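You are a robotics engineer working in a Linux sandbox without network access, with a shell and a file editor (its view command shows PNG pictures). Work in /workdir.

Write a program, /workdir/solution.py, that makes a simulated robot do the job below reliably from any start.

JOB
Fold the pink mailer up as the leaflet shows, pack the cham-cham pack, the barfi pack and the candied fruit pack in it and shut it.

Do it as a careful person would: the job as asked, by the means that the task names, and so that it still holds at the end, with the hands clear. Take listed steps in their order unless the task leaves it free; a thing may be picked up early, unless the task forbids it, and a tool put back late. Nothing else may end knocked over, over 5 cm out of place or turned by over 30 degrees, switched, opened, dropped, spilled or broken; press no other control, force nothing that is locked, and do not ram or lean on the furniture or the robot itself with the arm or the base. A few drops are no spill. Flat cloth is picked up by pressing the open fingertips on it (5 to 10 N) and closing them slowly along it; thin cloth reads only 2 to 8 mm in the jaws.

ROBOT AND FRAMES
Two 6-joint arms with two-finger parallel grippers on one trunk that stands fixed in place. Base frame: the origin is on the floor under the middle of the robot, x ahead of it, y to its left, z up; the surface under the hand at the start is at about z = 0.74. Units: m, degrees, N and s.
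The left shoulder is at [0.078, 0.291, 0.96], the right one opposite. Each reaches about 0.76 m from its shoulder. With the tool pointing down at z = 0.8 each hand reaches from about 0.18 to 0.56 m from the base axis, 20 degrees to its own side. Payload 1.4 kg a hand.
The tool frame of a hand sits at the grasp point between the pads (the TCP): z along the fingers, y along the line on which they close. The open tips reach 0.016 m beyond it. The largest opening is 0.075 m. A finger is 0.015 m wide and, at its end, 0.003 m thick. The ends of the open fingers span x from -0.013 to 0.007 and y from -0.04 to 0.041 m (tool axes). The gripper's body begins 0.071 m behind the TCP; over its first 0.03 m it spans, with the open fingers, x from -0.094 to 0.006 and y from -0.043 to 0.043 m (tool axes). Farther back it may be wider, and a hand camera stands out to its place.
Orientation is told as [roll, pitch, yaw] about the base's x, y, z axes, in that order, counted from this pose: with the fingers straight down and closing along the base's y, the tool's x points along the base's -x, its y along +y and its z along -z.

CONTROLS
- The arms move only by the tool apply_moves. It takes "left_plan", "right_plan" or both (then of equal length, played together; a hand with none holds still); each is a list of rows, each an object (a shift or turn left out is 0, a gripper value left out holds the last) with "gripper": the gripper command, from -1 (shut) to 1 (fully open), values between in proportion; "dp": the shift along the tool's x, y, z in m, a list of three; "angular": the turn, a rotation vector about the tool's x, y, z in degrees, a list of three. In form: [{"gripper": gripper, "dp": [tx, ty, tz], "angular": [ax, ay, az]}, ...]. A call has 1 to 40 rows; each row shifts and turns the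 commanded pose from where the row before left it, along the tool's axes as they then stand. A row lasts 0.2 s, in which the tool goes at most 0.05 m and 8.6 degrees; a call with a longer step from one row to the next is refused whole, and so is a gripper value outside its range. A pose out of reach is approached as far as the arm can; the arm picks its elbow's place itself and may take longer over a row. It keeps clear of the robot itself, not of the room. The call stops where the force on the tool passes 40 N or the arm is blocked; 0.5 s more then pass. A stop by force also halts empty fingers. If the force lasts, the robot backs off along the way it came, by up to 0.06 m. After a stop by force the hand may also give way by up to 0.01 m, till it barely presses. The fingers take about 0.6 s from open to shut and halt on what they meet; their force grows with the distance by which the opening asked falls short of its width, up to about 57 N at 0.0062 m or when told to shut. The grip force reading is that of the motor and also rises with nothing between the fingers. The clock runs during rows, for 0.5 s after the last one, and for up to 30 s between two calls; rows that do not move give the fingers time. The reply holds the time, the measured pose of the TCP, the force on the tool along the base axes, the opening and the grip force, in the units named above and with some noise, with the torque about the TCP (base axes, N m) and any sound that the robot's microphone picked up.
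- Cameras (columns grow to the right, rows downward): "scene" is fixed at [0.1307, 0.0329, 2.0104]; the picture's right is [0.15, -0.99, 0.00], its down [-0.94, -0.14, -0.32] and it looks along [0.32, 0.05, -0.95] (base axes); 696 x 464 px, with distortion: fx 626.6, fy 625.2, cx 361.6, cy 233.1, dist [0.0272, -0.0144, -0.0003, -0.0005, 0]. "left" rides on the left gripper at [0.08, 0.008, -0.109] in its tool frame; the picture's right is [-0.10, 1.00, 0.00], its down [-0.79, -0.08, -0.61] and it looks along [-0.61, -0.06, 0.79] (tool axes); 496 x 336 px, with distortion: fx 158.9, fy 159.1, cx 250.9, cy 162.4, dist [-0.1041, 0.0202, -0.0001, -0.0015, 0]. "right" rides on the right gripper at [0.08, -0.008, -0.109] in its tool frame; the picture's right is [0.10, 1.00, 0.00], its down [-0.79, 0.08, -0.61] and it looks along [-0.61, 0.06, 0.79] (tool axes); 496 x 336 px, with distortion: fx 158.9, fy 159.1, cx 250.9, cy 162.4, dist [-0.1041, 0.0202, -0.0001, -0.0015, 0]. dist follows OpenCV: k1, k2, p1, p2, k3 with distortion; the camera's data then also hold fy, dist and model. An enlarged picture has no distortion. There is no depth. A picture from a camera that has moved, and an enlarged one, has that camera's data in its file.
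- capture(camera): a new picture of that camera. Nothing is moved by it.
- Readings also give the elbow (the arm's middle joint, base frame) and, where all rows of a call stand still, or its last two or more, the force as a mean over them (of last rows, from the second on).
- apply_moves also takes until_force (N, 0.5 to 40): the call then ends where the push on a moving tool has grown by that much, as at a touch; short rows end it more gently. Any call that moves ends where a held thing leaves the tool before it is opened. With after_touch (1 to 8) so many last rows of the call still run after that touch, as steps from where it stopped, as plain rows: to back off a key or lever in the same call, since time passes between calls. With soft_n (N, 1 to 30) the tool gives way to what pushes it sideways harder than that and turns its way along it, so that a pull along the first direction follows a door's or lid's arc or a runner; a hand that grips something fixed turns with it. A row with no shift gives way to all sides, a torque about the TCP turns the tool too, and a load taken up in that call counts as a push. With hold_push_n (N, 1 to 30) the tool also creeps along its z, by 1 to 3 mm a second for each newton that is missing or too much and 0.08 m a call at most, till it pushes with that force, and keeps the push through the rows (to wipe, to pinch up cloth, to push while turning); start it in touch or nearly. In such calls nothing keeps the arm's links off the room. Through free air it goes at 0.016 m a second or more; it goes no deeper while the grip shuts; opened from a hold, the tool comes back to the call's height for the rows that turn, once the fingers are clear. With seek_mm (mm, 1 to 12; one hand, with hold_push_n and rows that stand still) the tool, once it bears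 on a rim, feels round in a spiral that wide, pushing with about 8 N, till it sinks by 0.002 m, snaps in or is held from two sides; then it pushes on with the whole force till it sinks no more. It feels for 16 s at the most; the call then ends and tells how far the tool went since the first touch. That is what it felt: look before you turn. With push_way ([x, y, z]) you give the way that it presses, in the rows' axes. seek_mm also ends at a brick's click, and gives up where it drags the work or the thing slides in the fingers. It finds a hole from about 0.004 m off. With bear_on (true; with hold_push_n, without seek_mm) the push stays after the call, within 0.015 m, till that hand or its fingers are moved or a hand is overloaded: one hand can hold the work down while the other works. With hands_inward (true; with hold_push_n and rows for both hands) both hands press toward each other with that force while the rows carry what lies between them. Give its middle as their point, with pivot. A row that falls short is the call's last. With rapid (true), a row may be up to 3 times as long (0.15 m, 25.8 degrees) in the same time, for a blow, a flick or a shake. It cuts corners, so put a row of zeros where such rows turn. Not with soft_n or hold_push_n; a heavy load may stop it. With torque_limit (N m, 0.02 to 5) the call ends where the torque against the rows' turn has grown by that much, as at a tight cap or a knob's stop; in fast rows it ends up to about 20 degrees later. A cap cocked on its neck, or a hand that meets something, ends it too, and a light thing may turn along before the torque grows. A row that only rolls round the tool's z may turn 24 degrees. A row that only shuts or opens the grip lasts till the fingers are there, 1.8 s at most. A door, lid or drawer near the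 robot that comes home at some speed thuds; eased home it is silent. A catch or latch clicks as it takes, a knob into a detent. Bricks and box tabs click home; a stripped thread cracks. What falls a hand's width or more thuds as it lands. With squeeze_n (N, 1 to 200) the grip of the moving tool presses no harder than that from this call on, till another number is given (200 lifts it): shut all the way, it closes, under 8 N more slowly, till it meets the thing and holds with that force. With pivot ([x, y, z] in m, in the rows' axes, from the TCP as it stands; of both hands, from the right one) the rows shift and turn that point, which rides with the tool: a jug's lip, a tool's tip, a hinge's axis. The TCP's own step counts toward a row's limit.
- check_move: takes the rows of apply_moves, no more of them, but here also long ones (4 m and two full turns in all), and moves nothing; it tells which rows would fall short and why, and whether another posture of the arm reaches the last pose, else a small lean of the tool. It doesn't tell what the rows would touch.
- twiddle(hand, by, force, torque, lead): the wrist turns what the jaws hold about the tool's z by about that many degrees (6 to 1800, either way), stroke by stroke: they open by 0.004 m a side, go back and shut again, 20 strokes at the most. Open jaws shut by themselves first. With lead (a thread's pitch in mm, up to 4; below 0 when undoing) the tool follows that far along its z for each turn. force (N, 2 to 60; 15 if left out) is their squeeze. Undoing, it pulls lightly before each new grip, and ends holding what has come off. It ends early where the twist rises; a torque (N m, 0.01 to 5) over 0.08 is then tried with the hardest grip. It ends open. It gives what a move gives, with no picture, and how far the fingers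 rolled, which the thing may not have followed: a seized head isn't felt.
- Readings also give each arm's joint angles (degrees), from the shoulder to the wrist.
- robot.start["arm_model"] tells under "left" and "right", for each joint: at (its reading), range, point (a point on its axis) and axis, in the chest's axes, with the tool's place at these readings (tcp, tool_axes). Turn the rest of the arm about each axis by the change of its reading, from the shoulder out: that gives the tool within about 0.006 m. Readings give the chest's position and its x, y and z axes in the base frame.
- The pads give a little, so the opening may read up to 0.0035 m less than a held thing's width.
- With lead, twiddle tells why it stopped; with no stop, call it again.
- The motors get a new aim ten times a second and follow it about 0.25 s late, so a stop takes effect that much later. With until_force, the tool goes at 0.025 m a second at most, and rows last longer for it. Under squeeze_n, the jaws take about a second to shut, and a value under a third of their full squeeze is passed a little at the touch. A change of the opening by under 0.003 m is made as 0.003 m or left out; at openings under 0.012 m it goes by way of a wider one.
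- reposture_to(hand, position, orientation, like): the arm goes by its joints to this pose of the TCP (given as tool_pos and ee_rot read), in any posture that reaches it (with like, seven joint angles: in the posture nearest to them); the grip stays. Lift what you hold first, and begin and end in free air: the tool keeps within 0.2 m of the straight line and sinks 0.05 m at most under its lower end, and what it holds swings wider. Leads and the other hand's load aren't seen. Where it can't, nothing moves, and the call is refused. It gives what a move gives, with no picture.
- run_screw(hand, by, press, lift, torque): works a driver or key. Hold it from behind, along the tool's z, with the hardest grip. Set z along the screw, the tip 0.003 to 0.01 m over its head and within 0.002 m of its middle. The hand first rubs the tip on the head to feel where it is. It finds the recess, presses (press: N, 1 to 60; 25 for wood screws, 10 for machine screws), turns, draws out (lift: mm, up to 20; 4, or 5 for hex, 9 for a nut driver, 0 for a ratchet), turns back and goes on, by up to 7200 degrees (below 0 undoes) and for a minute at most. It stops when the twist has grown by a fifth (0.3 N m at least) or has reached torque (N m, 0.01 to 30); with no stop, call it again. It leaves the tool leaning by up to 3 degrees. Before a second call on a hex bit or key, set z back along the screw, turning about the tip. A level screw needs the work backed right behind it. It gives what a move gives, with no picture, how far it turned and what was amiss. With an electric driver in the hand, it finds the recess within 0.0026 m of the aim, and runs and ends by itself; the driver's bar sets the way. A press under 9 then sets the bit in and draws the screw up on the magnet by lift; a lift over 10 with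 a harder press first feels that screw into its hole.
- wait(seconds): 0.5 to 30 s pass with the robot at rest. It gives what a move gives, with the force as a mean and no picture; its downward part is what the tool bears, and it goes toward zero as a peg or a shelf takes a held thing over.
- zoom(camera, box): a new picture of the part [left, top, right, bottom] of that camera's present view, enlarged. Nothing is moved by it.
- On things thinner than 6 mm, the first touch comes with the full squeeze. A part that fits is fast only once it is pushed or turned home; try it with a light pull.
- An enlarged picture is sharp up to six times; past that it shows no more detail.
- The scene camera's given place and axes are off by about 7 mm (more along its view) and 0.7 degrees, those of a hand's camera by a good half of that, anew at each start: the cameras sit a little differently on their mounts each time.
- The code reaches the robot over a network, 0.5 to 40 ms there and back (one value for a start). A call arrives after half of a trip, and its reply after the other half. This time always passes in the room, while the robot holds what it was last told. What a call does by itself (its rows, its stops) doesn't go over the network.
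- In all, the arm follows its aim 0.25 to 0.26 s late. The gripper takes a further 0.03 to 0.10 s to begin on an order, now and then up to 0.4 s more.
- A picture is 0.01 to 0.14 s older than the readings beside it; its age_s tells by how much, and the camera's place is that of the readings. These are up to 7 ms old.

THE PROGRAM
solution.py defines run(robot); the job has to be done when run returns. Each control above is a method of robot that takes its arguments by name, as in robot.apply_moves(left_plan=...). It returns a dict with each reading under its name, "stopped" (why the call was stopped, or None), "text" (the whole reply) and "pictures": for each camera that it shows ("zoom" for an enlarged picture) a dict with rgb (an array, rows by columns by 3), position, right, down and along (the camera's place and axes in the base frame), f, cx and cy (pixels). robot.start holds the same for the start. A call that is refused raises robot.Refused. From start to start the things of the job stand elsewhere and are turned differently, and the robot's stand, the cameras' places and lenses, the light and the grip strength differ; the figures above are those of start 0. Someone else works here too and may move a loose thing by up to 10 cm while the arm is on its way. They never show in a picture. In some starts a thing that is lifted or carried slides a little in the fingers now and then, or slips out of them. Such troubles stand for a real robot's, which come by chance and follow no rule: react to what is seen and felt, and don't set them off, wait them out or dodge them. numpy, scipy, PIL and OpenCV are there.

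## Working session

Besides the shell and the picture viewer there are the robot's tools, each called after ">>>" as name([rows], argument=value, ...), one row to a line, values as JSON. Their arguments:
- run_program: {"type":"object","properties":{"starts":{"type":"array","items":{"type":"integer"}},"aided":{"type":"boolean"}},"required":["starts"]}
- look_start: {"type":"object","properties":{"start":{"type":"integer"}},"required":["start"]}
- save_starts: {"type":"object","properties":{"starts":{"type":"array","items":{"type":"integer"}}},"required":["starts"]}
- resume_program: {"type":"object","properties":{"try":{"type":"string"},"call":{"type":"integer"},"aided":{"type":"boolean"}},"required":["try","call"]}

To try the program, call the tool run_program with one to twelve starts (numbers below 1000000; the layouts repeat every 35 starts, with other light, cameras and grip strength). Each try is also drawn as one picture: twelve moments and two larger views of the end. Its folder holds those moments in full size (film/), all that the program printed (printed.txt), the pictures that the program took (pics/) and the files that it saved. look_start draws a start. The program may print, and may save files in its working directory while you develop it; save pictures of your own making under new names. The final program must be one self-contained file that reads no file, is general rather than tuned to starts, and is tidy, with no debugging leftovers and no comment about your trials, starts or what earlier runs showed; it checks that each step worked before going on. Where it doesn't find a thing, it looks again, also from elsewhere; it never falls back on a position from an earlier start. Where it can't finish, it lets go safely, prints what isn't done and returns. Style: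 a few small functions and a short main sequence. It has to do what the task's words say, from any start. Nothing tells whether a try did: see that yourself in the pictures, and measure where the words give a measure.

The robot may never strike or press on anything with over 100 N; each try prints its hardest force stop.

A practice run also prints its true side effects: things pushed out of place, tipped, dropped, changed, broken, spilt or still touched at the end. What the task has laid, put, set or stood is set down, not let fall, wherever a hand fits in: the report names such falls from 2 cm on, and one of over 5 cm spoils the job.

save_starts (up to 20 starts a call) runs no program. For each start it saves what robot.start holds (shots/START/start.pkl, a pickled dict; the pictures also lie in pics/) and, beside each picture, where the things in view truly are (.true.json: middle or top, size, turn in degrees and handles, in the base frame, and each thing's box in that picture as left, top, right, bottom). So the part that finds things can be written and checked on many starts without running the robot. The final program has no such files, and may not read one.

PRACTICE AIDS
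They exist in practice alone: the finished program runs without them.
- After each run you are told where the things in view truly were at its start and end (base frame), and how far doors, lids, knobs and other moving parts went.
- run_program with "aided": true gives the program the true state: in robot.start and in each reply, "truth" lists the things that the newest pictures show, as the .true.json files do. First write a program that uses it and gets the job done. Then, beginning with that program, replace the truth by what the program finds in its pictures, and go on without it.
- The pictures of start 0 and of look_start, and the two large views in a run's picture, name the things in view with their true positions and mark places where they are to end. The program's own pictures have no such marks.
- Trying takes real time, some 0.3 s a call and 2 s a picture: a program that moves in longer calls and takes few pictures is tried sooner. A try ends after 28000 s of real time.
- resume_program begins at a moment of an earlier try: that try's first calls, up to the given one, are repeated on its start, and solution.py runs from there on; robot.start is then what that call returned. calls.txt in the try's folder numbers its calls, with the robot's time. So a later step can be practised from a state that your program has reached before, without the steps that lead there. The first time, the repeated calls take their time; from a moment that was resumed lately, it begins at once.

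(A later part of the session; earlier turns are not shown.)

```bash
cd /workdir
mkdir -p src; cat > src/a_core.py <<'E'
"""Fold the pink mailer, pack the three packs in it and shut it.

Lengths are in millimetres and angles in degrees. A pose is a 4 x 4 matrix. The mailer's own frame has its
origin under the middle of its floor, u along the long side, v toward the lid and z up.
"""
import cv2
import numpy as np
from scipy.ndimage import map_coordinates
from scipy.optimize import least_squares
from scipy.spatial.transform import Rotation

TABLE = 740.0
CARD = 3.0
TIP = 16.0
JOINTS = [0, 1, 3, 4, 5, 6]
X, Y, Z = np.eye(3)


class Failed(Exception):
    """A step did not work out."""


# ---------------------------------------------------------------- poses

def rot(vector):
    return cv2.Rodrigues(np.radians(np.asarray(vector, float)))[0]


def rot_vector(matrix):
    return np.degrees(Rotation.from_matrix(matrix[:3, :3]).as_rotvec())


def pose(position=(0, 0, 0), rotation=np.eye(3)):
    result = np.eye(4)
    result[:3, :3], result[:3, 3] = rotation, position
    return result


def turn_about(point, vector):
    rotation = rot(vector)
    return pose(point - rotation @ point, rotation)


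def nudge(six):
    return pose(six[:3], rot(six[3:]))


def inverse(frame):
    return pose(-frame[:3, :3].T @ frame[:3, 3], frame[:3, :3].T)


def place(frame, points):
    return np.asarray(points, float) @ frame[:3, :3].T + frame[:3, 3]


def unit(vector):
    vector = np.asarray(vector, float)
    return vector / (np.linalg.norm(vector, axis=-1, keepdims=True) + 1e-12)


def blend(a, b, share):
    return pose(a[:3, 3] + share * (b[:3, 3] - a[:3, 3]),
                rot(share * rot_vector(b[:3, :3] @ a[:3, :3].T)) @ a[:3, :3])


def aim(position, fingers, camera):
    """Pose of the fingertips with the fingers along one direction and the camera's stick toward another."""
    z = unit(fingers)
    y = unit(np.cross(z, camera))
    return pose(position, np.column_stack([np.cross(y, z), y, z]))


def heading(angle):
    return np.array([np.cos(np.radians(angle)), np.sin(np.radians(angle)), 0])


def wrap(angle):
    return (angle + 180) % 360 - 180


def gap(a, b):
    return np.linalg.norm(a[:3, 3] - b[:3, 3]), np.linalg.norm(rot_vector(a[:3, :3] @ b[:3, :3].T))


# ---------------------------------------------------------------- arms

class Hand:
    """One arm: its kinematics, its calibration and what it was last told."""

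    def __init__(self, start, name):
        model = start["arm_model"][name]
        chest = np.array(start["chest position"])
        self.name, self.side = name, 1 if name == "left" else -1
        self.zero, self.range = np.array(model["at"])[JOINTS], np.array(model["range"])[JOINTS]
        self.points = 1000 * (np.array(model["point"])[JOINTS] + chest)
        self.axes = unit(np.array(model["axis"])[JOINTS])
        self.tool = pose(1000 * (model["tcp"] + chest), Rotation.from_matrix(np.array(model["tool_axes"]).T).as_matrix())
        self.offsets, self.base = np.zeros(6), np.eye(4)
        self.lead, self.trim, self.grip = np.zeros(6), np.zeros(6), 1.0
        self.read(start)
        self.goal, self.command = self.q.copy(), self.reading
        self.mount = inverse(self.tips()) @ camera_pose(start["pictures"][name])

    def read(self, reply):
        rotation = Rotation.from_euler("xyz", reply[self.name + "_ee_rot"], degrees=True).as_matrix()
        self.reading = pose(1000 * np.array(reply[self.name + "_tool_pos"]), rotation @ np.diag([-1, 1, -1]))
        self.q = self.solve(self.reading, np.array(reply[self.name + "_joint angles"])[JOINTS])[0]
        self.width = 1000 * reply[self.name + "_gripper_width"]
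        self.force = np.array(reply[self.name + "_ft_force"])

    def chain(self, q):
        """Tool pose, joint points and joint axes as the motors reckon them."""
        frame, points, axes = np.eye(4), [], []
        for point, axis, angle in zip(self.points, self.axes, q - self.zero):
            points.append(place(frame, point))
            axes.append(frame[:3, :3] @ axis)
            frame = frame @ turn_about(point, axis * angle)
        return frame @ self.tool, np.array(points), np.array(axes)

    def solve(self, target, q):
        """Joint angles for a tool pose, and by how much they miss it."""
        for _ in range(30):
            tool, points, axes = self.chain(q)
            error = np.r_[target[:3, 3] - tool[:3, 3], 2 * rot_vector(target[:3, :3] @ tool[:3, :3].T)]
            if np.abs(error).max() < 0.02:
                break
            jacobian = np.vstack([np.radians(np.cross(axes, tool[:3, 3] - points)).T, 2 * axes.T])
            step = np.linalg.solve(jacobian.T @ jacobian + 0.02 * np.eye(6), jacobian.T @ error)
            q = np.clip(q + step / max(1, np.abs(step).max() / 25), *self.range.T)
        return q, np.linalg.norm(error)

    def tips(self, q=None):
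        """True pose of the point between the fingertips."""
        return self.base @ self.chain((self.q if q is None else q) + self.offsets)[0] @ pose(TIP * Z)

    def joints_for(self, tips, q):
        q, miss = self.solve(inverse(self.base) @ tips @ pose(-TIP * Z), q + self.offsets)
        return q - self.offsets, miss

    def friction(self, q):
        """How far each joint trails its aim."""
        points = self.chain(q)[1]
        reach = np.linalg.norm((points[4] - points[0])[:2])
        return np.array([0.31, 0.25 + reach / 700, 0.42, 0.2, 0.48, 0.43])

    def commands(self, path, push):
        """Tool poses to command so that the soft joints follow a path of fingertip poses."""
        result, q, lead = [], self.goal, self.lead
        for target in path:
            new, miss = self.joints_for(target, q)
            if miss > 6:
                raise Failed(f"the {self.name} hand cannot reach {target[:3, 3].round()}")
            lead, q = np.clip(lead + (new - q) / 0.12, -1, 1), new
            aimed = np.clip(q + lead * self.friction(q) + self.trim - SAG, *self.range.T)
            result.append((pose(push) @ self.chain(aimed)[0], q, lead))
        return result


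SAG = np.array([0, 0.05, 0.3, 0.1, 0, 0])


def camera_pose(picture):
    axes = np.column_stack([picture["right"], picture["down"], picture["along"]])
    return pose(1000 * np.array(picture["position"]), Rotation.from_matrix(axes).as_matrix())


def row_between(a, b):
    step = inverse(a) @ b
    return {"dp": (step[:3, 3] / 1000).tolist(), "angular": rot_vector(step).tolist()}


class Rig:
    """The robot with both hands and its cameras."""

    def __init__(self, robot):
        self.robot = robot
        self.left, self.right = self.hands = Hand(robot.start, "left"), Hand(robot.start, "right")
        self.scene = camera_pose(robot.start["pictures"]["scene"])
        self.lenses = {name: {k: v for k, v in p.items() if k != "rgb"} for name, p in robot.start["pictures"].items()}
        self.reply = None

    def move(self, plans, step=25.0, grip=None, rest=0, push=None, **options):
        """Lead hands through fingertip poses, at so many mm a row; plans maps a hand to a pose or to a list."""
        plans = {h: [h.tips(h.goal)] + (list(p) if isinstance(p, list) else [p]) for h, p in plans.items()}
        length = max(map(len, plans.values()))
        plans = {h: p + p[-1:] * (length - len(p)) for h, p in plans.items()}
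        paths = {h: [] for h in plans}
        for i in range(1, length):
            gaps = np.array([gap(p[i - 1], p[i]) for p in plans.values()]).max(0)
            count = max(1, int(np.ceil(max(gaps[0] / step, gaps[1] / min(7, step)) - 0.01)))
            for hand, p in plans.items():
                paths[hand] += [blend(p[i - 1], p[i], (k + 1) / count) for k in range(count)]
        for hand, opening in (grip or {}).items():
            hand.grip = opening / 37.5 - 1
        commands = {h: h.commands(p + p[-1:] * rest, (push or {}).get(h, np.zeros(3))) for h, p in paths.items()}
        return self.play(self.in_short_rows(commands), **options)

    @staticmethod
    def in_short_rows(commands):
        rows = {hand: [] for hand in commands}
        last = {hand: hand.command for hand in commands}
        for steps in zip(*commands.values()):
            gaps = np.array([gap(last[hand], s[0]) for hand, s in zip(commands, steps)]).max(0)
            count = int(max(gaps[0] / 48, gaps[1] / 8.3)) + 1
            for hand, (target, q, lead) in zip(commands, steps):
                rows[hand] += [(blend(last[hand], target, (k + 1) / count), q, lead) for k in range(count)]
                last[hand] = target
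        return rows

    def play(self, rows, **options):
        """Send the rows; returns False if the robot stopped them."""
        for first in range(0, len(next(iter(rows.values()))), 40):
            plans = {}
            for hand, steps in rows.items():
                part = steps[first:first + 40]
                poses = [hand.command] + [s[0] for s in part]
                plans[hand.name + "_plan"] = [dict(row_between(a, b), gripper=hand.grip) for a, b in zip(poses, poses[1:])]
                hand.command, hand.goal, hand.lead = part[-1]
            self.reply = self.robot.apply_moves(**plans, **options)
            for hand in self.hands:
                hand.read(self.reply)
            if self.reply["stopped"]:
                for hand in rows:
                    hand.command, hand.goal, hand.lead = hand.reading, hand.q, np.zeros(6)
                return False
        return True

    def view(self, hand=None, centre=None, radius=None):
        """A new picture of a hand's camera or of the scene camera, enlarged about a point if one is given."""
        name = hand.name if hand else "scene"
        frame = hand.tips() @ hand.mount if hand else self.scene
        if centre is None:
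            return View(self.robot.capture(camera=name)["pictures"][name], frame, hand)
        lens = self.lenses[name]
        size = np.array([696, 464] if hand is None else [496, 336])
        half = np.minimum(size / size[1] * radius * lens["f"] / np.linalg.norm(centre - frame[:3, 3]), size / 2)
        middle = np.clip(project(lens, frame, [centre])[0], half, size - half)
        box = [int(b) for b in np.r_[middle - half, middle + half]]
        return View(self.robot.zoom(camera=name, box=box)["pictures"]["zoom"], frame, hand)


# ---------------------------------------------------------------- pictures

def project(lens, frame, points):
    local = place(inverse(frame), points)
    x, y = (local[..., i] / np.maximum(local[..., 2], 1) for i in (0, 1))
    if "dist" in lens:
        k1, k2, p1, p2 = lens["dist"][:4]
        r = np.minimum(x * x + y * y, 9)
        f = 1 + k1 * r + k2 * r * r
        x, y = x * f + 2 * p1 * x * y + p2 * (r + 2 * x * x), y * f + p1 * (r + 2 * y * y) + 2 * p2 * x * y
    return np.stack([lens["cx"] + lens["f"] * x, lens["cy"] + lens.get("fy", lens["f"]) * y], -1)


class View:
    """A picture with the pose of its camera."""

    def __init__(self, picture, frame, hand=None):
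        self.lens = {k: v for k, v in picture.items() if k != "rgb"}
        self.frame, self.hand = frame, hand
        self.q = None if hand is None else hand.q.copy()
        self.rgb = np.asarray(picture["rgb"])[..., :3]

    def project(self, points, frame=None):
        return project(self.lens, self.frame if frame is None else frame, points)

    def sample(self, pixels, blur=0.6):
        """Colours at pixels; NaN outside the picture."""
        image = cv2.GaussianBlur(self.rgb.astype(np.float32), (0, 0), blur)
        where = [pixels[..., 1], pixels[..., 0]]
        return np.stack([map_coordinates(image[..., i], where, order=1, cval=np.nan) for i in range(3)], -1)


def magenta(colours):
    return (colours[..., 0] + colours[..., 2]) / 2 - colours[..., 1]


def pinkness(colours):
    return magenta(colours) / (colours.mean(-1) + 25)
E
cat > src/b_model.py <<'E'


# ---------------------------------------------------------------- the mailer

def panels():
    """Name -> (parent, a point of the crease, its axis, outline) in the flat blank, parents first."""
    def both(half):
        return half + [(-u, v) for u, v in half[::-1]]

    ear = [(85, 55), (130, 55), (133.5, 59), (133.5, 92.3), (109, 106.7), (85, 107.4)]
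    result = {
        "floor": (None, (0, 0), X, both([(88.3, -51.5), (88.3, 51.5)])),
        "front": ("floor", (0, -51.5), -X, both([(4, -99.6), (8.8, -103.5), (10.5, -109.3), (86, -109.3), (86, -51.5)])),
        "back": ("floor", (0, 51.5), X, both([(86, 51.5), (86, 110)])),
        "lid": ("back", (0, 109.5), X, both([(78, 110), (78, 209.5)])),
        "flap": ("lid", (0, 209), X, both([(73, 209.5), (73, 242), (70.3, 252), (63, 259.6), (53, 262.3)])),
    }
    for s in (1, -1):
        def side(outline):
            return [(s * u, v) for u, v in outline[::s]]

        result.update({
            ("front ear", s): ("front", (s * 85, 0), -s * Y, side([(u, -v) for u, v in ear[::-1]])),
            ("back ear", s): ("back", (s * 85, 0), -s * Y, side(ear)),
            ("wing", s): ("lid", (s * 76.7, 0), -s * Y, side(
                [(78, 112.7), (93, 118), (106.5, 130), (126.5, 155.7), (126.5, 186.3), (78, 203.3)])),
            ("outer", s): ("floor", (s * 88.3, 0), -s * Y, side([(88.3, -53), (147, -53), (147, 53), (88.3, 53)])),
            ("top", s): (("outer", s), (s * 146.4, 0), -s * Y, side([(147, -49.2), (153.2, -49), (153.2, 49), (147, 49.2)])),
            ("inner", s): (("top", s), (s * 153.2, 0), -s * Y, side([(153.2, -49), (210.6, -46.3), (210.6, 46.3), (153.2, 49)])),
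        })
    return {name: (parent, np.array([*point, CARD / 2]), axis, np.array(outline, float))
            for name, (parent, point, axis, outline) in result.items()}


PANELS = panels()


def inside(outline, points):
    """Which of the points lie in the polygon."""
    (ax, ay), (bx, by) = outline.T, np.roll(outline, -1, 0).T
    x, y = points[..., 0, None], points[..., 1, None]
    crossing = ((ay > y) != (by > y)) & (x < ax + (y - ay) * (bx - ax) / (by - ay + 1e-9))
    return crossing.sum(-1) % 2 == 1


def on_blank(points):
    return np.any([inside(outline, points) for *_, outline in PANELS.values()], 0)


def rim(outline, spacing):
    """Points along a polygon's sides, clear of the corners, with their outward normals."""
    points, normals = [], []
    for a, b in zip(outline, np.roll(outline, -1, 0)):
        length = np.linalg.norm(b - a)
        if length > 6:
            along = (b - a) / length
            for t in np.linspace(2.5, length - 2.5, int(length / spacing) + 1):
                points.append([*(a + t * along), 0])
                normals.append([along[1], -along[0], 0])
    return np.array(points), np.array(normals)


def blank_rim():
    points, normals = (np.vstack(part) for part in zip(*(rim(p[3], 5) for p in PANELS.values())))
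    free = ~on_blank(points + 4 * normals) & ~on_blank(points + 1.5 * normals)
    return points[free] + CARD * Z, normals[free]


BLANK_RIM = blank_rim()


def on_table(x, y, angle):
    return pose([x, y, TABLE], rot(angle * Z))


def angle_of(frame):
    return np.degrees(np.arctan2(frame[1, 0], frame[0, 0]))
E
cat > src/c_calib.py <<'E'


# ---------------------------------------------------------------- finding the flat blank, calibration

def table_grid(cell, x=(100, 900), y=(-650, 650), height=CARD):
    xs, ys = np.meshgrid(np.arange(*x, cell), np.arange(*y, cell))
    return np.dstack([xs, ys, np.full(xs.shape, TABLE + height)])


def search_blank(views):
    """Coarse pose of the flat blank and the share of it that is seen pink."""
    grid = table_grid(5)
    pink, wood = np.zeros((2, *grid.shape[:2]), bool)
    for view in views:
        colours = np.nan_to_num(view.sample(view.project(grid)))
        pink |= (pinkness(colours) > 0.06) & (colours.mean(-1) > 55) & (colours[..., 0] > colours[..., 1] + 8)
        wood |= (colours[..., 0] - colours[..., 2] > 15) & (pinkness(colours) < 0.02)
    evidence = np.where(pink, 1, np.where(wood, -1, -0.1)).astype(np.float32)
    local = table_grid(5, (-300, 301), (-300, 301))[..., :2]
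    flat = on_blank(local).astype(np.float32)
    area = flat.sum()
    flat = flat * 1.5 - 0.5 * cv2.dilate(flat, np.ones((7, 7)))
    best = (-np.inf, None)
    for angle in range(0, 360, 3):
        template = cv2.warpAffine(flat, cv2.getRotationMatrix2D((60, 60), -angle, 1), flat.shape)
        score = cv2.filter2D(evidence, -1, template, borderType=cv2.BORDER_CONSTANT)
        cell = np.unravel_index(score.argmax(), score.shape)
        best = max(best, (score[cell] / area, on_table(*grid[cell][:2], angle)), key=lambda b: b[0])
    return best[1], best[0]


def across(view, points, normals, frame=None):
    """Pixels of edge points and the outward unit normals of the edges in the picture."""
    pixels = view.project(points, frame)
    along = unit(view.project(points + np.cross(Z, normals), frame) - pixels)
    return pixels, np.stack([-along[:, 1], along[:, 0]], 1)


def pink_edges(view, pixels, normals, reach):
    """Where pink ends along each normal, and whether it does."""
    steps = np.arange(-reach - 3, reach + 3.1, 0.5)
    colours = np.nan_to_num(view.sample(pixels[:, None] + steps[:, None] * normals[:, None]))
    level, pink = magenta(colours), pinkness(colours)
    valid = (pink[:, :-12] > 0.06) & (pink[:, 12:] < 0.04) & (colours[:, 12:].mean(-1) > 50)
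    drop = (level[:, 4:-8] - level[:, 8:-4]) * np.exp(-0.3 * (steps[6:-6] / reach) ** 2)
    rows, peak = np.arange(len(pixels)), np.clip((drop * valid).argmax(1), 1, drop.shape[1] - 2)
    a, b, c = (drop[rows, peak + k] for k in (-1, 0, 1))
    shift = steps[6:-6][peak] + np.clip(0.25 * (a - c) / np.minimum(a + c - 2 * b, -1e-6), -0.5, 0.5)
    return pixels + shift[:, None] * normals, valid[rows, peak] & (b > 5)


def locate_camera(view, blank, reaches=(22, 16, 12, 8, 5, 3, 3)):
    """Pose of a camera that makes the flat blank's outline fit its picture, or None."""
    points, normals = place(blank, BLANK_RIM[0]), BLANK_RIM[1] @ blank[:3, :3].T
    six = np.zeros(6)
    for reach in reaches:
        pixels, ways = across(view, points, normals, view.frame @ nudge(six))
        found, good = pink_edges(view, pixels, ways, reach)
        if good.sum() < 70:
            return None

        def misfit(six):
            offsets = view.project(points[good], view.frame @ nudge(six)) - found[good]
            return np.r_[(offsets * ways[good]).sum(1), six[:3] / 50, six[3:] / 10]

        fit = least_squares(misfit, six, loss="cauchy", f_scale=reach / 6, x_scale=[5, 5, 5, 1, 1, 1])
        six = fit.x
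    return view.frame @ nudge(six) if np.median(np.abs(fit.fun)) < 0.5 else None


def fit_arms(rig, sightings, blank):
    """Joint offsets, bases and camera mounts that explain where the hand cameras saw the blank."""
    given = [(hand.offsets, hand.base, hand.mount) for hand in rig.hands]
    spread = np.r_[[30, 30, 5], np.tile([1, 1, 1, 2, 3, 4, 3, 3, 2, .3, .3, .01, 4, 4, 4, .4, .4, .4], 2)]

    def adopt(values):
        for hand, (offsets, base, mount), own in zip(rig.hands, given, values[3:].reshape(2, 18)):
            hand.offsets, hand.mount = offsets + own[:6], mount @ nudge(own[12:])
            hand.base = pose(own[6:9]) @ turn_about(hand.points[0], own[9:12]) @ base
        return blank @ pose([*values[:2], 0], rot(values[2] * Z))

    def misfit(values):
        moved, errors = adopt(values), [values / spread]
        for hand, q, seen in sightings:
            error = inverse(hand.tips(q)) @ moved @ seen @ inverse(hand.mount)
            errors += [error[:3, 3] / 0.7, rot_vector(error) / 0.2]
        return np.concatenate(errors)

    fit = least_squares(misfit, np.zeros(len(spread)), loss="soft_l1", f_scale=1.5, x_scale=spread, ftol=1e-4)
    return adopt(fit.x), np.median(np.abs(fit.fun[len(spread):]))


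def viewpoints(hand, blank):
    """Varied poses from which a hand's camera sees the blank, all on the hand's own side."""
    centre, result = place(blank, [0, 50, 0]), []
    for forward, sideways, height, roll, pitch, yaw in [
            (20, 130, 150, 10, 0, 0), (-40, 110, 110, 40, -10, 50), (40, 120, 100, 35, -25, -40),
            (-50, 150, 170, 5, 10, -70), (10, 100, 90, 0, -15, 75), (60, 170, 140, 45, 5, 10),
            (-60, 100, 120, 15, -30, -15), (0, 130, 100, 20, 12, 35)]:
        s = hand.side
        position = [np.clip(centre[0] + forward, 300, 500), np.clip(centre[1], -80, 80) + s * sideways, TABLE + height]
        target = pose(position, rot(-s * roll * X) @ rot(pitch * Y) @ rot(-s * yaw * Z) @ aim(Z, -Z, -X)[:3, :3])
        while hand.joints_for(target, hand.goal)[1] > 1 or hand.joints_for(target, hand.goal)[0][2] < 25:
            target = blend(target, ready(hand), 0.15)
        result.append(target)
    return result


def ready(hand):
    return aim([330, hand.side * 230, TABLE + 170], -Z, -X)


def aside(hand):
    return aim([250, hand.side * 420, TABLE + 230], -Z, -X)


def calibrate(rig):
    """Find the flat blank and use it to calibrate both arms and all cameras; returns its pose."""
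    rig.move({hand: aside(hand) for hand in rig.hands}, step=40)
    for _ in range(3):
        blank, score = search_blank([rig.view()])
        before = locate_camera(rig.view(None, place(blank, [0, 60, 0]), 270), blank)
        sightings = []
        for left, right in zip(*(viewpoints(hand, blank) for hand in rig.hands)):
            rig.move({rig.left: left, rig.right: right}, step=35, rest=1)
            for hand in rig.hands:
                seen = locate_camera(rig.view(hand), blank)
                if seen is not None:
                    sightings.append((hand, hand.q, inverse(blank) @ seen))
        rig.move({hand: aside(hand) for hand in rig.hands}, step=40)
        after = locate_camera(rig.view(None, place(blank, [0, 60, 0]), 270), blank)
        moved, misfit = fit_arms(rig, sightings, blank)
        print("calib", score, len(sightings), misfit, gap(before, after))
        rig.scene = moved @ inverse(blank) @ after
        return moved
E
cat > dev/hooks.py <<'E'


# ---- dev hooks
import pickle, json, time, os, builtins, traceback
np.set_printoptions(precision=1, suppress=True, linewidth=200)
_log = open('log.txt', 'w') if 'NOLOG' not in globals() else None
def print(*a, **k):
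    builtins.print(*[round(x, 2) if isinstance(x, float) else x for x in a], **k, file=_log, flush=True)
SHORT = {'front wall': 'F', 'back wall': 'B', 'lid': 'L', 'tuck flap': 'T'}
for _s in ('left', 'right'):
    for _n, _k in (('front ear', 'fe'), ('back ear', 'be'), ('lid wing', 'w'), ('outer wall', 'o'), ('wall top', 't'), ('inner wall', 'i')):
        SHORT[f'{_s} {_n}'] = _s[0] + _k
class Spy:
    """counts calls, keeps truth"""
    def __init__(s, robot, n=0):
        s._r = robot; s.start = robot.start; s.Refused = robot.Refused; s.n = n; s.truth = {}; s.fresh = {}; s.clock = 0; s.note(robot.start)
    def note(s, r):
        s.fresh = {t['name'].replace('pink mailer ', ''): t for t in r.get('truth') or []}; s.truth.update(s.fresh)
        s.clock = r.get('clock', s.clock)
        if r.get('stopped'): print('  STOP', s.n, r['stopped'][:160])
        for line in r.get('text', '').split('\n'):
            if any(w in line.lower() for w in ('sound', 'click', 'thud', 'short', 'heard')): print('  TEXT', s.n, line[:200])
    def __getattr__(s, name):
        if name.startswith('_'): raise AttributeError(name)
        def f(**k):
            s.n += 1
            r = getattr(s._r, name)(**k); s.note(r); return r
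        return f
def tr(rig):
    f = rig.robot.fresh; m = f.get('pink mailer')
    return (f"[{m['centre'][0]*1000:.0f} {m['centre'][1]*1000:.0f} {m['centre'][2]*1000:.0f} y{m['yaw']:.0f} t{m['tilt']}] " if m else '') + ' '.join(f"{SHORT[n]}{t['now']:.0f}" for n, t in f.items() if n in SHORT)
def st(rig, tag='', box=None, hands=None):
    out = f'#{rig.robot.n} {tag} '
    for h in hands or rig.hands:
        p = h.tips()[:3, 3]; e = p - h.tips(h.goal)[:3, 3]
        if box is not None: p = place(inverse(box), p); e = e @ box[:3, :3]
        out += f'{h.name[0]}{p} e{e} w{h.width:.0f} '
    print(out + tr(rig))
def save(rig, tag, *more):
    r = rig.robot; rig.robot = None; rp = rig.reply; rig.reply = None
    pickle.dump((r.n, r.truth, [dict(h.__dict__) for h in rig.hands], {k: v for k, v in rig.__dict__.items() if k not in ('left', 'right', 'hands')}, more), open(f'ck_{tag}.pkl', 'wb'))
    rig.robot = r; rig.reply = rp
    print('CHECKPOINT', tag, 'call', r.n, 't', r.clock)
def load(robot, path):
    n, truth, hs, d, more = pickle.load(open('/workdir/runs/' + path, 'rb'))
    rig = Rig.__new__(Rig); rig.__dict__.update(d); rig.hands = (Hand.__new__(Hand), Hand.__new__(Hand))
    for h, v in zip(rig.hands, hs): h.__dict__.update(v)
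    rig.left, rig.right = rig.hands; rig.robot = Spy(robot, n); rig.robot.truth = truth
    return (rig, *more)
def run(robot):
    t0 = time.time()
    try: exp(robot)
    except Exception: print(traceback.format_exc())
    print('real', time.time() - t0, 'cpu', time.process_time())
E
cat > tools/build.sh <<'E'
#!/bin/bash
# build.sh <exp file>: dev build
cd /workdir; cat src/*.py dev/hooks.py $1 > solution.py; python3 -m py_compile solution.py
E
chmod +x tools/build.sh
cat > dev/e4.py <<'E'
def exp(robot):
    rig=Rig(Spy(robot)); blank=calibrate(rig)
    print(blank[:3,3],angle_of(blank),tr(rig),[(h.offsets,h.base[:3,3],h.mount[:3,3]) for h in rig.hands])
    save(rig,'cal',blank)
    h=rig.right; c=np.array([430,-100,900.]); d=unit(c-rig.scene[:3,3]); out=[]
    f=unit(np.cross(d,np.cross([1,.3,0],d)))
    for g,cam in((75,-d),(0,-d),(0,np.cross(d,f))):
        rig.move({h:aim(c+f*50,f,cam)},grip={h:g},rest=3); st(rig)
        v=rig.view(None,c-f*40,130); out.append((v.rgb,v.lens,v.frame,h.tips()))
    pickle.dump(out,open('hand.pkl','wb'))
E
tools/build.sh dev/e4.py
```

```text
(no output)
```

>>> run_program(starts=[14], aided=true)

```text
start 14: the program ran to its end; ended at 30 s after 29 calls; force stops 0; side effects: none; picture: runs/007_start14/film.png
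truly, at the start (base frame, m): pink mailer middle [0.353, -0.029, 0.741], turned -119.0 degrees; cham-cham pack middle [0.534, -0.403, 0.752], turned 40.0 degrees; pink mailer inside top [0.356, -0.031, 0.743], turned -119.0 degrees; barfi pack middle [0.514, 0.119, 0.75], turned -97.0 degrees; candied fruit pack middle [0.532, -0.289, 0.75], turned 51.0 degrees; pink mailer left front ear middle [0.336, 0.103, 0.741], turned to -0.0 degrees (shut 90.0, open 0.0); pink mailer front wall middle [0.283, 0.01, 0.741], turned to -0.0 degrees (shut 90.0, open 0.0); pink mailer left outer wall middle [0.41, 0.074, 0.741], turned to -0.0 degrees (shut 90.0, open 0.0); steel leg sleeve middle [0.322, -0.532, 0.773], turned -90.0 degrees; pink mailer left wall top middle [0.426, 0.102, 0.741], turned to -0.0 degrees (shut 90.0, open 0.0); steel leg sleeve middle [0.322, -0.477, 0.773], turned -90.0 degrees; steel leg sleeve middle [0.322, -0.587, 0.773], turned -90.0 degrees; pink mailer left inner wall middle [0.441, 0.129, 0.741], turned to -0.0 degrees (shut 90.0, open 0.0); brass pillar sleeve middle [0.374, -0.532, 0.789], turned -90.0 degrees; brass pillar sleeve middle [0.374, -0.477, 0.789], turned -90.0 degrees; brass pillar sleeve middle [0.374, -0.587, 0.789], turned -90.0 degrees
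truly, at the end (base frame, m): pink mailer middle [0.353, -0.029, 0.741], turned -119.0 degrees; cham-cham pack middle [0.534, -0.403, 0.752], turned 40.0 degrees; pink mailer inside top [0.356, -0.031, 0.743], turned -119.0 degrees; barfi pack middle [0.514, 0.119, 0.75], turned -97.0 degrees; candied fruit pack middle [0.532, -0.289, 0.75], turned 51.0 degrees; pink mailer right inner wall middle [0.264, -0.187, 0.741], turned to 0.0 degrees (shut 90.0, open 0.0); pink mailer right wall top middle [0.279, -0.16, 0.741], turned to -0.0 degrees (shut 90.0, open 0.0); pink mailer right front ear middle [0.231, -0.084, 0.741], turned to -0.0 degrees (shut 90.0, open 0.0); pink mailer right outer wall middle [0.295, -0.131, 0.741], turned to 0.0 degrees (shut 90.0, open 0.0); pink mailer left front ear middle [0.336, 0.103, 0.741], turned to -0.0 degrees (shut 90.0, open 0.0); pink mailer right back ear middle [0.369, -0.161, 0.741], turned to 0.0 degrees (shut 90.0, open 0.0); pink mailer front wall middle [0.283, 0.01, 0.741], turned to -0.0 degrees (shut 90.0, open 0.0); steel leg sleeve middle [0.322, -0.477, 0.773], turned -90.0 degrees; brass pillar sleeve middle [0.374, -0.477, 0.789], turned -90.0 degrees; pink mailer right lid wing middle [0.444, -0.193, 0.741], turned to 0.0 degrees (shut 90.0, open 0.0); pink mailer left outer wall middle [0.41, 0.074, 0.741], turned to -0.0 degrees (shut 90.0, open 0.0)
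truly, parts that move: pink mailer left front ear turns from 90 (shut) to 0 (open) degrees: -0 at the start, -0 to -0 on the way, -0 at the end; pink mailer front wall turns from 90 (shut) to 0 (open) degrees: -0 at the start, -0 to -0 on the way, -0 at the end; pink mailer left outer wall turns from 90 (shut) to 0 (open) degrees: -0 at the start, -0 to -0 on the way, -0 at the end; pink mailer left wall top turns from 90 (shut) to 0 (open) degrees: -0 at the start, -0 to -0 on the way, -0 at the end; pink mailer left inner wall turns from 90 (shut) to 0 (open) degrees: -0 at the start, -0 to -0 on the way, -0 at the end; pink mailer right inner wall turns from 90 (shut) to 0 (open) degrees: 0 at the start, 0 to 0 on the way, 0 at the end; pink mailer right wall top turns from 90 (shut) to 0 (open) degrees: -0 at the start, -0 to -0 on the way, -0 at the end; pink mailer right lid wing turns from 90 (shut) to 0 (open) degrees: 0 at the start, 0 to 0 on the way, 0 at the end
```

```bash
cd /workdir; cat runs/007_start14/log.txt
```

```text
  TEXT 16 right hand out of reach, approached as far as the arm can: row 15 (row 15: the arm would meet the other arm; short by 0.003 m and 5.0 degrees)
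  TEXT 28 left hand out of reach, approached as far as the arm can: row 8 (row 8: the arm would meet the robot's body; short by 0.029 m and 3.0 degrees)
  TEXT 28 right hand out of reach, approached as far as the arm can: row 8 (row 8: joint 4 at its end (1 is at the shoulder); short by 0.008 m and 1.0 degrees)
calib 1.0470735 16 0.67 (np.float64(0.5215463471185352), np.float64(0.02810169782090206))
[357.8 -26.  740. ] -119.17 [353 -29 741 y-119 t0] ri0 rt-0 rfe-0 ro0 lfe-0 rbe0 F-0 rw0 lo-0 [(array([-0.4, -0. ,  0.5, -1.3, -0.2, -0.2]), array([ 6.3,  6.3, -0.1]), array([  77.4,    8.6, -126.7])), (array([ 0.1, -0.1,  0.9, -2.7, -0.5,  1.3]), array([ 6.7, -5.5,  2. ]), array([  82.1,   -8. , -128.9]))]
CHECKPOINT cal call 29 t 30.1
Traceback (most recent call last):
  File "solution.py", line 543, in run
    try: exp(robot)
         ~~~^^^^^^^
  File "solution.py", line 553, in exp
    rig.move({h:aim(c+f*50,f,cam)},grip={h:g},rest=3); st(rig)
    ~~~~~~~~^^^^^^^^^^^^^^^^^^^^^^^^^^^^^^^^^^^^^^^^^
  File "solution.py", line 195, in move
    commands = {h: h.commands(p + p[-1:] * rest, (push or {}).get(h, np.zeros(3))) for h, p in paths.items()}
                   ~~~~~~~~~~^^^^^^^^^^^^^^^^^^^^^^^^^^^^^^^^^^^^^^^^^^^^^^^^^^^^^
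  File "solution.py", line 152, in commands
    raise Failed(f"the {self.name} hand cannot reach {target[:3, 3].round()}")
<run_path>.Failed: the right hand cannot reach [ 425. -170.  924.]

real 30.21 cpu 3.75
```

```bash
cd /workdir; python3 - <<'E'
s=open('src/a_core.py').read()
s=s.replace("""        self.lead, self.trim, self.grip = np.zeros(6), np.zeros(6), 1.0
""","""        self.lead, self.doubt, self.grip = np.zeros(6), 0.5, 1.0
""")
s=s.replace("q + lead * self.friction(q) + self.trim - SAG","q + lead * self.friction(q) - SAG")
s=s.replace("""        return result


SAG""","""        return result

    def resync(self):
        \"\"\"After a move through free air, correct the record of the commanded pose by where the arm came to rest.\"\"\"
        implied = self.chain(self.q + self.lead * self.friction(self.q) - SAG)[0]
        self.command = blend(self.command, implied, self.doubt)
        self.doubt = max(0.15, self.doubt / (1 + self.doubt))


SAG""")
s=s.replace("rest=0, push=None, **options):","rest=0, push=None, free=False, **options):")
s=s.replace("""        return self.play(self.in_short_rows(commands), **options)
""","""        done = self.play(self.in_short_rows(commands), **options)
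        if done and free:
            for hand in plans:
                hand.resync()
        return done
""")
s=s.replace("""            if self.reply["stopped"]:
                for hand in rows:
                    hand.command, hand.goal, hand.lead = hand.reading, hand.q, np.zeros(6)
                return False
        return True""","""            short = [hand for hand in rows if self.reply["stopped"] or f"{hand.name} hand out of reach" in self.reply["text"]]
            for hand in short:
                hand.command, hand.goal, hand.lead, hand.doubt = hand.reading, hand.q, np.zeros(6), 1.0
            if short:
                return False
        return True""")
open('src/a_core.py','w').write(s)
s=open('src/c_calib.py').read()
s=s.replace("step=40)","step=40, free=True)").replace("step=35, rest=1)","step=35, rest=1, free=True)")
s=s.replace("""(20, 130, 150, 10, 0, 0), (-40, 110, 110, 40, -10, 50), (40, 120, 100, 35, -25, -40),
            (-50, 150, 170, 5, 10, -70), (10, 100, 90, 0, -15, 75), (60, 170, 140, 45, 5, 10),
            (-60, 100, 120, 15, -30, -15), (0, 130, 100, 20, 12, 35)]""","""(20, 130, 150, 10, 0, 0), (-40, 120, 110, 40, -10, 50), (40, 130, 100, 35, -25, -40),
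            (-50, 160, 170, 5, 10, -70), (-60, 100, 120, 15, -30, -15), (10, 135, 90, 0, -15, 75),
            (60, 170, 140, 45, 5, 10), (0, 130, 100, 20, 12, 35)]""")
open('src/c_calib.py','w').write(s)
E
cat > dev/e4.py <<'E'
def exp(robot):
    rig=Rig(Spy(robot)); blank=calibrate(rig)
    print(blank[:3,3],angle_of(blank),tr(rig),[(h.offsets,h.base[:3,3],h.mount[:3,3]) for h in rig.hands])
    save(rig,'cal',blank)
    h=rig.left; c=np.array([400,0,850.]); d=unit(c-rig.scene[:3,3]); out=[]
    f=unit(np.cross(d,np.cross(-Z,d))); s=np.cross(d,f); s*=-np.sign(s[0])
    for g,cam in((75,s),(0,s),(0,-d),(75,-d)):
        rig.move({h:aim(c+f*50,f,cam)},grip={h:g},rest=3,free=True); st(rig)
        v=rig.view(None,c-f*40,130); out.append((v.rgb,v.lens,v.frame,h.tips()))
    pickle.dump(out,open('hand.pkl','wb'))
E
tools/build.sh dev/e4.py
```

```text
(no output)
```

>>> run_program(starts=[34], aided=true)

```text
start 34: the program ran to its end; ended at 44 s after 37 calls; force stops 0; side effects: none; picture: runs/008_start34/film.png
truly, at the start (base frame, m): pink mailer middle [0.412, -0.018, 0.741], turned -97.0 degrees; cham-cham pack middle [0.368, -0.308, 0.752], turned -166.0 degrees; pink mailer inside top [0.416, -0.018, 0.743], turned -97.0 degrees; barfi pack middle [0.47, 0.261, 0.75], turned 16.0 degrees; candied fruit pack middle [0.538, -0.327, 0.75], turned 36.0 degrees; pink mailer left front ear middle [0.347, 0.099, 0.741], turned to -0.0 degrees (shut 90.0, open 0.0); pink mailer front wall middle [0.333, -0.007, 0.741], turned to 0.0 degrees (shut 90.0, open 0.0); pink mailer left outer wall middle [0.427, 0.099, 0.741], turned to -0.0 degrees (shut 90.0, open 0.0); pink mailer left wall top middle [0.431, 0.131, 0.741], turned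 to -0.0 degrees (shut 90.0, open 0.0); pink mailer left inner wall middle [0.435, 0.162, 0.741], turned to -0.0 degrees (shut 90.0, open 0.0); pink mailer right front ear middle [0.321, -0.114, 0.741], turned to -0.0 degrees (shut 90.0, open 0.0); pink mailer left back ear middle [0.504, 0.079, 0.741], turned to 0.0 degrees (shut 90.0, open 0.0); pink mailer right inner wall middle [0.39, -0.197, 0.741], turned to -0.0 degrees (shut 90.0, open 0.0); pink mailer right wall top middle [0.394, -0.166, 0.741], turned to -0.0 degrees (shut 90.0, open 0.0); pink mailer right outer wall middle [0.398, -0.134, 0.741], turned to -0.0 degrees (shut 90.0, open 0.0); pink mailer back wall middle [0.492, -0.028, 0.741], turned to -0.0 degrees (shut 90.0, open 0.0)
truly, at the end (base frame, m): pink mailer middle [0.412, -0.018, 0.741], turned -97.0 degrees; cham-cham pack middle [0.368, -0.308, 0.752], turned -166.0 degrees; pink mailer inside top [0.416, -0.018, 0.743], turned -97.0 degrees; barfi pack middle [0.47, 0.261, 0.75], turned 16.0 degrees; candied fruit pack middle [0.538, -0.327, 0.75], turned 36.0 degrees; pink mailer front wall middle [0.333, -0.007, 0.741], turned to 0.0 degrees (shut 90.0, open 0.0); pink mailer back wall middle [0.492, -0.028, 0.741], turned to -0.0 degrees (shut 90.0, open 0.0); pink mailer right outer wall middle [0.398, -0.134, 0.741], turned to -0.0 degrees (shut 90.0, open 0.0); pink mailer left outer wall middle [0.427, 0.099, 0.741], turned to -0.0 degrees (shut 90.0, open 0.0); pink mailer right front ear middle [0.321, -0.114, 0.741], turned to -0.0 degrees (shut 90.0, open 0.0); pink mailer left front ear middle [0.347, 0.099, 0.741], turned to -0.0 degrees (shut 90.0, open 0.0); pink mailer right back ear middle [0.477, -0.134, 0.741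], turned to 0.0 degrees (shut 90.0, open 0.0); pink mailer left back ear middle [0.504, 0.079, 0.741], turned to 0.0 degrees (shut 90.0, open 0.0); pink mailer right wall top middle [0.394, -0.166, 0.741], turned to -0.0 degrees (shut 90.0, open 0.0); pink mailer left wall top middle [0.431, 0.131, 0.741], turned to -0.0 degrees (shut 90.0, open 0.0); pink mailer lid middle [0.571, -0.038, 0.741], turned to -0.0 degrees (shut 90.0, open 0.0)
truly, parts that move: pink mailer left front ear turns from 90 (shut) to 0 (open) degrees: -0 at the start, -0 to -0 on the way, -0 at the end; pink mailer front wall turns from 90 (shut) to 0 (open) degrees: 0 at the start, 0 to 0 on the way, 0 at the end; pink mailer left outer wall turns from 90 (shut) to 0 (open) degrees: -0 at the start, -0 to -0 on the way, -0 at the end; pink mailer left wall top turns from 90 (shut) to 0 (open) degrees: -0 at the start, -0 to -0 on the way, -0 at the end; pink mailer left inner wall turns from 90 (shut) to 0 (open) degrees: -0 at the start, -0 to -0 on the way, -0 at the end; pink mailer right front ear turns from 90 (shut) to 0 (open) degrees: -0 at the start, -0 to -0 on the way, -0 at the end; pink mailer left back ear turns from 90 (shut) to 0 (open) degrees: 0 at the start, 0 to 0 on the way, 0 at the end; pink mailer right inner wall turns from 90 (shut) to 0 (open) degrees: -0 at the start, -0 to -0 on the way, -0 at the end
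```

```bash
cd /workdir; cat runs/008_start34/log.txt; cat > tools/hp.py <<'E'
exec(open('src/a_core.py').read()); import pickle
o=pickle.load(open('runs/008_start34/hand.pkl','rb')); ims=[]
for k,(rgb,lens,fr,T) in enumerate(o):
    a,z=np.meshgrid(np.arange(-120,120,1/3.5),np.arange(-200,10,1/3.5))
    P=np.dstack([a,a*0+(0 if k else 0),z]) if k<2 else np.dstack([a*0,a,z])
    m=project(lens,fr,place(T,P)).astype(np.float32); im=cv2.remap(rgb[...,::-1].copy(),m[...,0],m[...,1],cv2.INTER_CUBIC)
    im=(255*(im/255.)**.55).astype(np.uint8)
    for g in range(-120,120,20): cv2.line(im,(int((g+120)*3.5),0),(int((g+120)*3.5),999),(0,255,255) if g==0 else (0,200,0),1); cv2.putText(im,str(g),(int((g+120)*3.5),12),0,.45,(0,0,255),1)
    for g in range(-200,10,20): cv2.line(im,(0,int((g+200)*3.5)),(999,int((g+200)*3.5)),(0,255,255) if g==0 else (0,200,0),1); cv2.putText(im,str(g),(0,int((g+200)*3.5)),0,.45,(0,0,255),1)
    ims.append(im)
cv2.imwrite('view/a.jpg',np.hstack([ims[1],ims[2]]))
E
python3 tools/hp.py
```

```text
calib 0.5549083 16 0.59 (np.float64(1.3780771844401016), np.float64(0.05005671558314531))
[405.9 -17.8 740. ] -97.32 [412 -18 741 y-97 t0] ri-0 rt-0 rfe-0 [(array([ 0. , -0.7,  1.4, -0.1,  0.1,  2.8]), array([1.5, 5.3, 0.5]), array([  77.4,    8.5, -125.7])), (array([-0.4, -0.3,  1.4,  0.2, -0.5,  3.5]), array([ 6.1, -6. , -0.1]), array([  82.2,   -5.5, -128.1]))]
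CHECKPOINT cal call 29 t 30.1
#30  l[394.7 -29.7 811.6] e[-1.8 -0.2  1.8] w75 r[ 242.3 -418.1  969.9] e[-1.4 -1.   1. ] w75 [412 -18 741 y-97 t0] F0 B-0 ro-0 lo-0 rfe-0 lfe-0 rbe0 lbe0 rt-0 lt-0 L-0
#32  l[396.4 -31.7 810.6] e[-0.  -2.2  0.9] w0 r[ 242.2 -418.1  969.9] e[-1.5 -1.   1. ] w75 [412 -18 741 y-97 t0] F0 B-0 ro-0 lo-0 rfe-0 lfe-0 rbe0 lbe0 rt-0 lt-0 L-0
#34  l[396.9 -30.4 811.6] e[ 0.5 -0.9  1.8] w0 r[ 242.1 -418.1  969.9] e[-1.6 -1.1  1. ] w75 [412 -18 741 y-97 t0] F0 B-0 ro-0 lo-0 rfe-0 lfe-0 rbe0 lbe0 rt-0 lt-0 L-0
#36  l[396.1 -30.5 812.4] e[-0.3 -1.   2.6] w75 r[ 242.  -418.1  969.9] e[-1.7 -1.   1. ] w75 [412 -18 741 y-97 t0] F0 B-0 ro-0 lo-0 rfe-0 lfe-0 rbe0 lbe0 rt-0 lt-0 L-0
real 38.87 cpu 4.0
```

View /workdir/view/a.jpg

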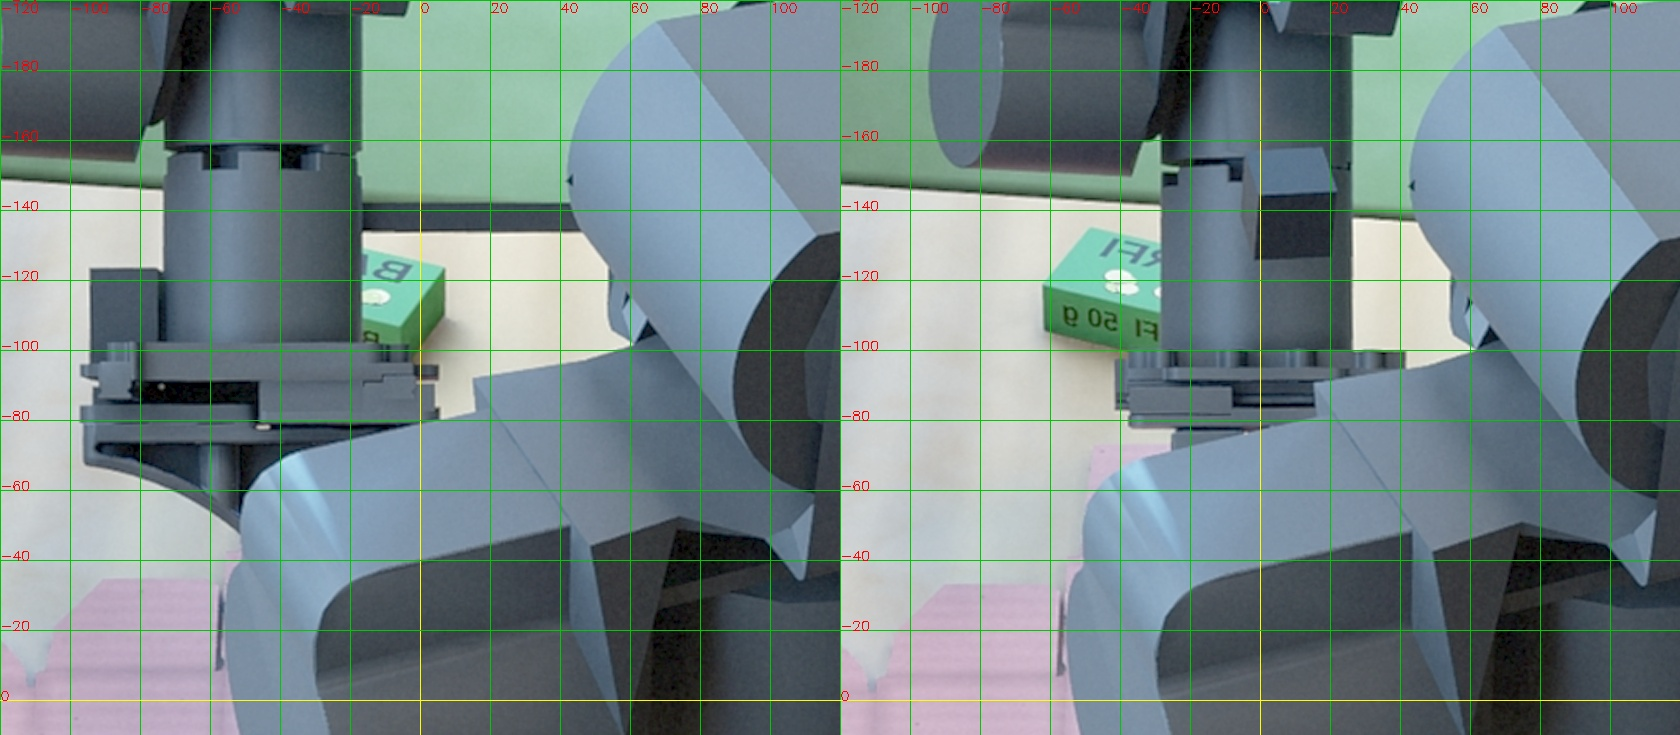

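```bash
cd /workdir; cat > dev/e4.py <<'E'
def exp(robot):
    rig,blank=load(robot,'008_start34/ck_cal.pkl')
    rig.move({rig.right:aim([220,-250,1000],-Z,-X)})
    h=rig.left; c=np.array([480,50,850.]); d=unit(c-rig.scene[:3,3]); out=[]
    f=unit(np.cross(d,np.cross(-Z,d))); s=np.cross(d,f); s*=-np.sign(s[0])
    for g,cam in((75,s),(0,s),(0,-d),(75,-d)):
        rig.move({h:aim(c+f*50,f,cam)},grip={h:g},rest=3,free=True); st(rig)
        v=rig.view(None,c-f*40,130); out.append((v.rgb,v.lens,v.frame,h.tips()))
    pickle.dump(out,open('hand.pkl','wb'))
E
tools/build.sh dev/e4.py
```

```text
(no output)
```

>>> resume_program(try="008_start34", call=29, aided=true)

```text
start 34: the program ran to its end; ended at 45 s after 9 calls; force stops 0; side effects: none; picture: runs/009_start34/film.png
truly, at the start (base frame, m): pink mailer middle [0.412, -0.018, 0.741], turned -97.0 degrees; cham-cham pack middle [0.368, -0.308, 0.752], turned -166.0 degrees; pink mailer inside top [0.416, -0.018, 0.743], turned -97.0 degrees; barfi pack middle [0.47, 0.261, 0.75], turned 16.0 degrees; candied fruit pack middle [0.538, -0.327, 0.75], turned 36.0 degrees; pink mailer left front ear middle [0.347, 0.099, 0.741], turned to -0.0 degrees (shut 90.0, open 0.0); pink mailer front wall middle [0.333, -0.007, 0.741], turned to 0.0 degrees (shut 90.0, open 0.0); pink mailer left outer wall middle [0.427, 0.099, 0.741], turned to -0.0 degrees (shut 90.0, open 0.0); pink mailer left wall top middle [0.431, 0.131, 0.741], turned to -0.0 degrees (shut 90.0, open 0.0); pink mailer left inner wall middle [0.435, 0.162, 0.741], turned to -0.0 degrees (shut 90.0, open 0.0); pink mailer right front ear middle [0.321, -0.114, 0.741], turned to -0.0 degrees (shut 90.0,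 open 0.0); pink mailer left back ear middle [0.504, 0.079, 0.741], turned to 0.0 degrees (shut 90.0, open 0.0); pink mailer right inner wall middle [0.39, -0.197, 0.741], turned to -0.0 degrees (shut 90.0, open 0.0); pink mailer right wall top middle [0.394, -0.166, 0.741], turned to -0.0 degrees (shut 90.0, open 0.0); pink mailer right outer wall middle [0.398, -0.134, 0.741], turned to -0.0 degrees (shut 90.0, open 0.0); pink mailer back wall middle [0.492, -0.028, 0.741], turned to -0.0 degrees (shut 90.0, open 0.0)
truly, at the end (base frame, m): pink mailer middle [0.412, -0.018, 0.741], turned -97.0 degrees; cham-cham pack middle [0.368, -0.308, 0.752], turned -166.0 degrees; pink mailer inside top [0.416, -0.018, 0.743], turned -97.0 degrees; barfi pack middle [0.47, 0.261, 0.75], turned 16.0 degrees; candied fruit pack middle [0.538, -0.327, 0.75], turned 36.0 degrees; pink mailer left back ear middle [0.504, 0.079, 0.741], turned to 0.0 degrees (shut 90.0, open 0.0); pink mailer back wall middle [0.492, -0.028, 0.741], turned to -0.0 degrees (shut 90.0, open 0.0); pink mailer left outer wall middle [0.427, 0.099, 0.741], turned to -0.0 degrees (shut 90.0, open 0.0); pink mailer left lid wing middle [0.583, 0.06, 0.741], turned to 0.0 degrees (shut 90.0, open 0.0); pink mailer lid middle [0.571, -0.038, 0.741], turned to -0.0 degrees (shut 90.0, open 0.0); pink mailer left wall top middle [0.431, 0.131, 0.741], turned to -0.0 degrees (shut 90.0, open 0.0); pink mailer left inner wall middle [0.435, 0.162, 0.741], turned to -0.0 degrees (shut 90.0, open 0.0); pink mailer left front ear middle [0.347, 0.099, 0.741], turned to -0.0 degrees (shut 90.0, open 0.0); pink mailer front wall middle [0.333, -0.007, 0.741], turned to 0.0 degrees (shut 90.0, open 0.0); pink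 mailer right back ear middle [0.477, -0.134, 0.741], turned to 0.0 degrees (shut 90.0, open 0.0); pink mailer tuck flap middle [0.645, -0.047, 0.741], turned to -0.0 degrees (shut 90.0, open 0.0)
truly, parts that move: pink mailer left front ear turns from 90 (shut) to 0 (open) degrees: -0 at the start, -0 to -0 on the way, -0 at the end; pink mailer front wall turns from 90 (shut) to 0 (open) degrees: 0 at the start, 0 to 0 on the way, 0 at the end; pink mailer left outer wall turns from 90 (shut) to 0 (open) degrees: -0 at the start, -0 to -0 on the way, -0 at the end; pink mailer left wall top turns from 90 (shut) to 0 (open) degrees: -0 at the start, -0 to -0 on the way, -0 at the end; pink mailer left inner wall turns from 90 (shut) to 0 (open) degrees: -0 at the start, -0 to -0 on the way, -0 at the end; pink mailer right front ear turns from 90 (shut) to 0 (open) degrees: -0 at the start, -0 to -0 on the way, -0 at the end; pink mailer left back ear turns from 90 (shut) to 0 (open) degrees: 0 at the start, 0 to 0 on the way, 0 at the end; pink mailer right inner wall turns from 90 (shut) to 0 (open) degrees: -0 at the start, -0 to -0 on the way, -0 at the end
```

```bash
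cd /workdir; R=$(ls -d runs/* | tail -1); echo $R; cut -c1-100 $R/log.txt; sed -i "s#runs/008_start34#$R#" tools/hp.py; python3 tools/hp.py
```

```text
runs/009_start34
#31  l[474.9  21.4 808.9] e[ 0.2 -0.4 -0.1] w75 r[ 220.5 -247.5 1001.2] e[0.5 2.5 1.2] w75 [412 -18 
#33  l[474.8  21.1 808.9] e[ 0.1 -0.7 -0.1] w0 r[ 220.6 -247.4 1001.3] e[0.6 2.6 1.3] w75 [412 -18 7
#35  l[474.9  21.6 810.8] e[ 0.1 -0.3  1.8] w0 r[ 220.7 -247.3 1001.4] e[0.7 2.7 1.4] w75 [412 -18 7
#37  l[474.8  21.5 811.1] e[ 0.  -0.3  2.1] w75 r[ 220.7 -247.3 1001.4] e[0.7 2.7 1.4] w75 [412 -18 
real 12.07 cpu 0.64
```

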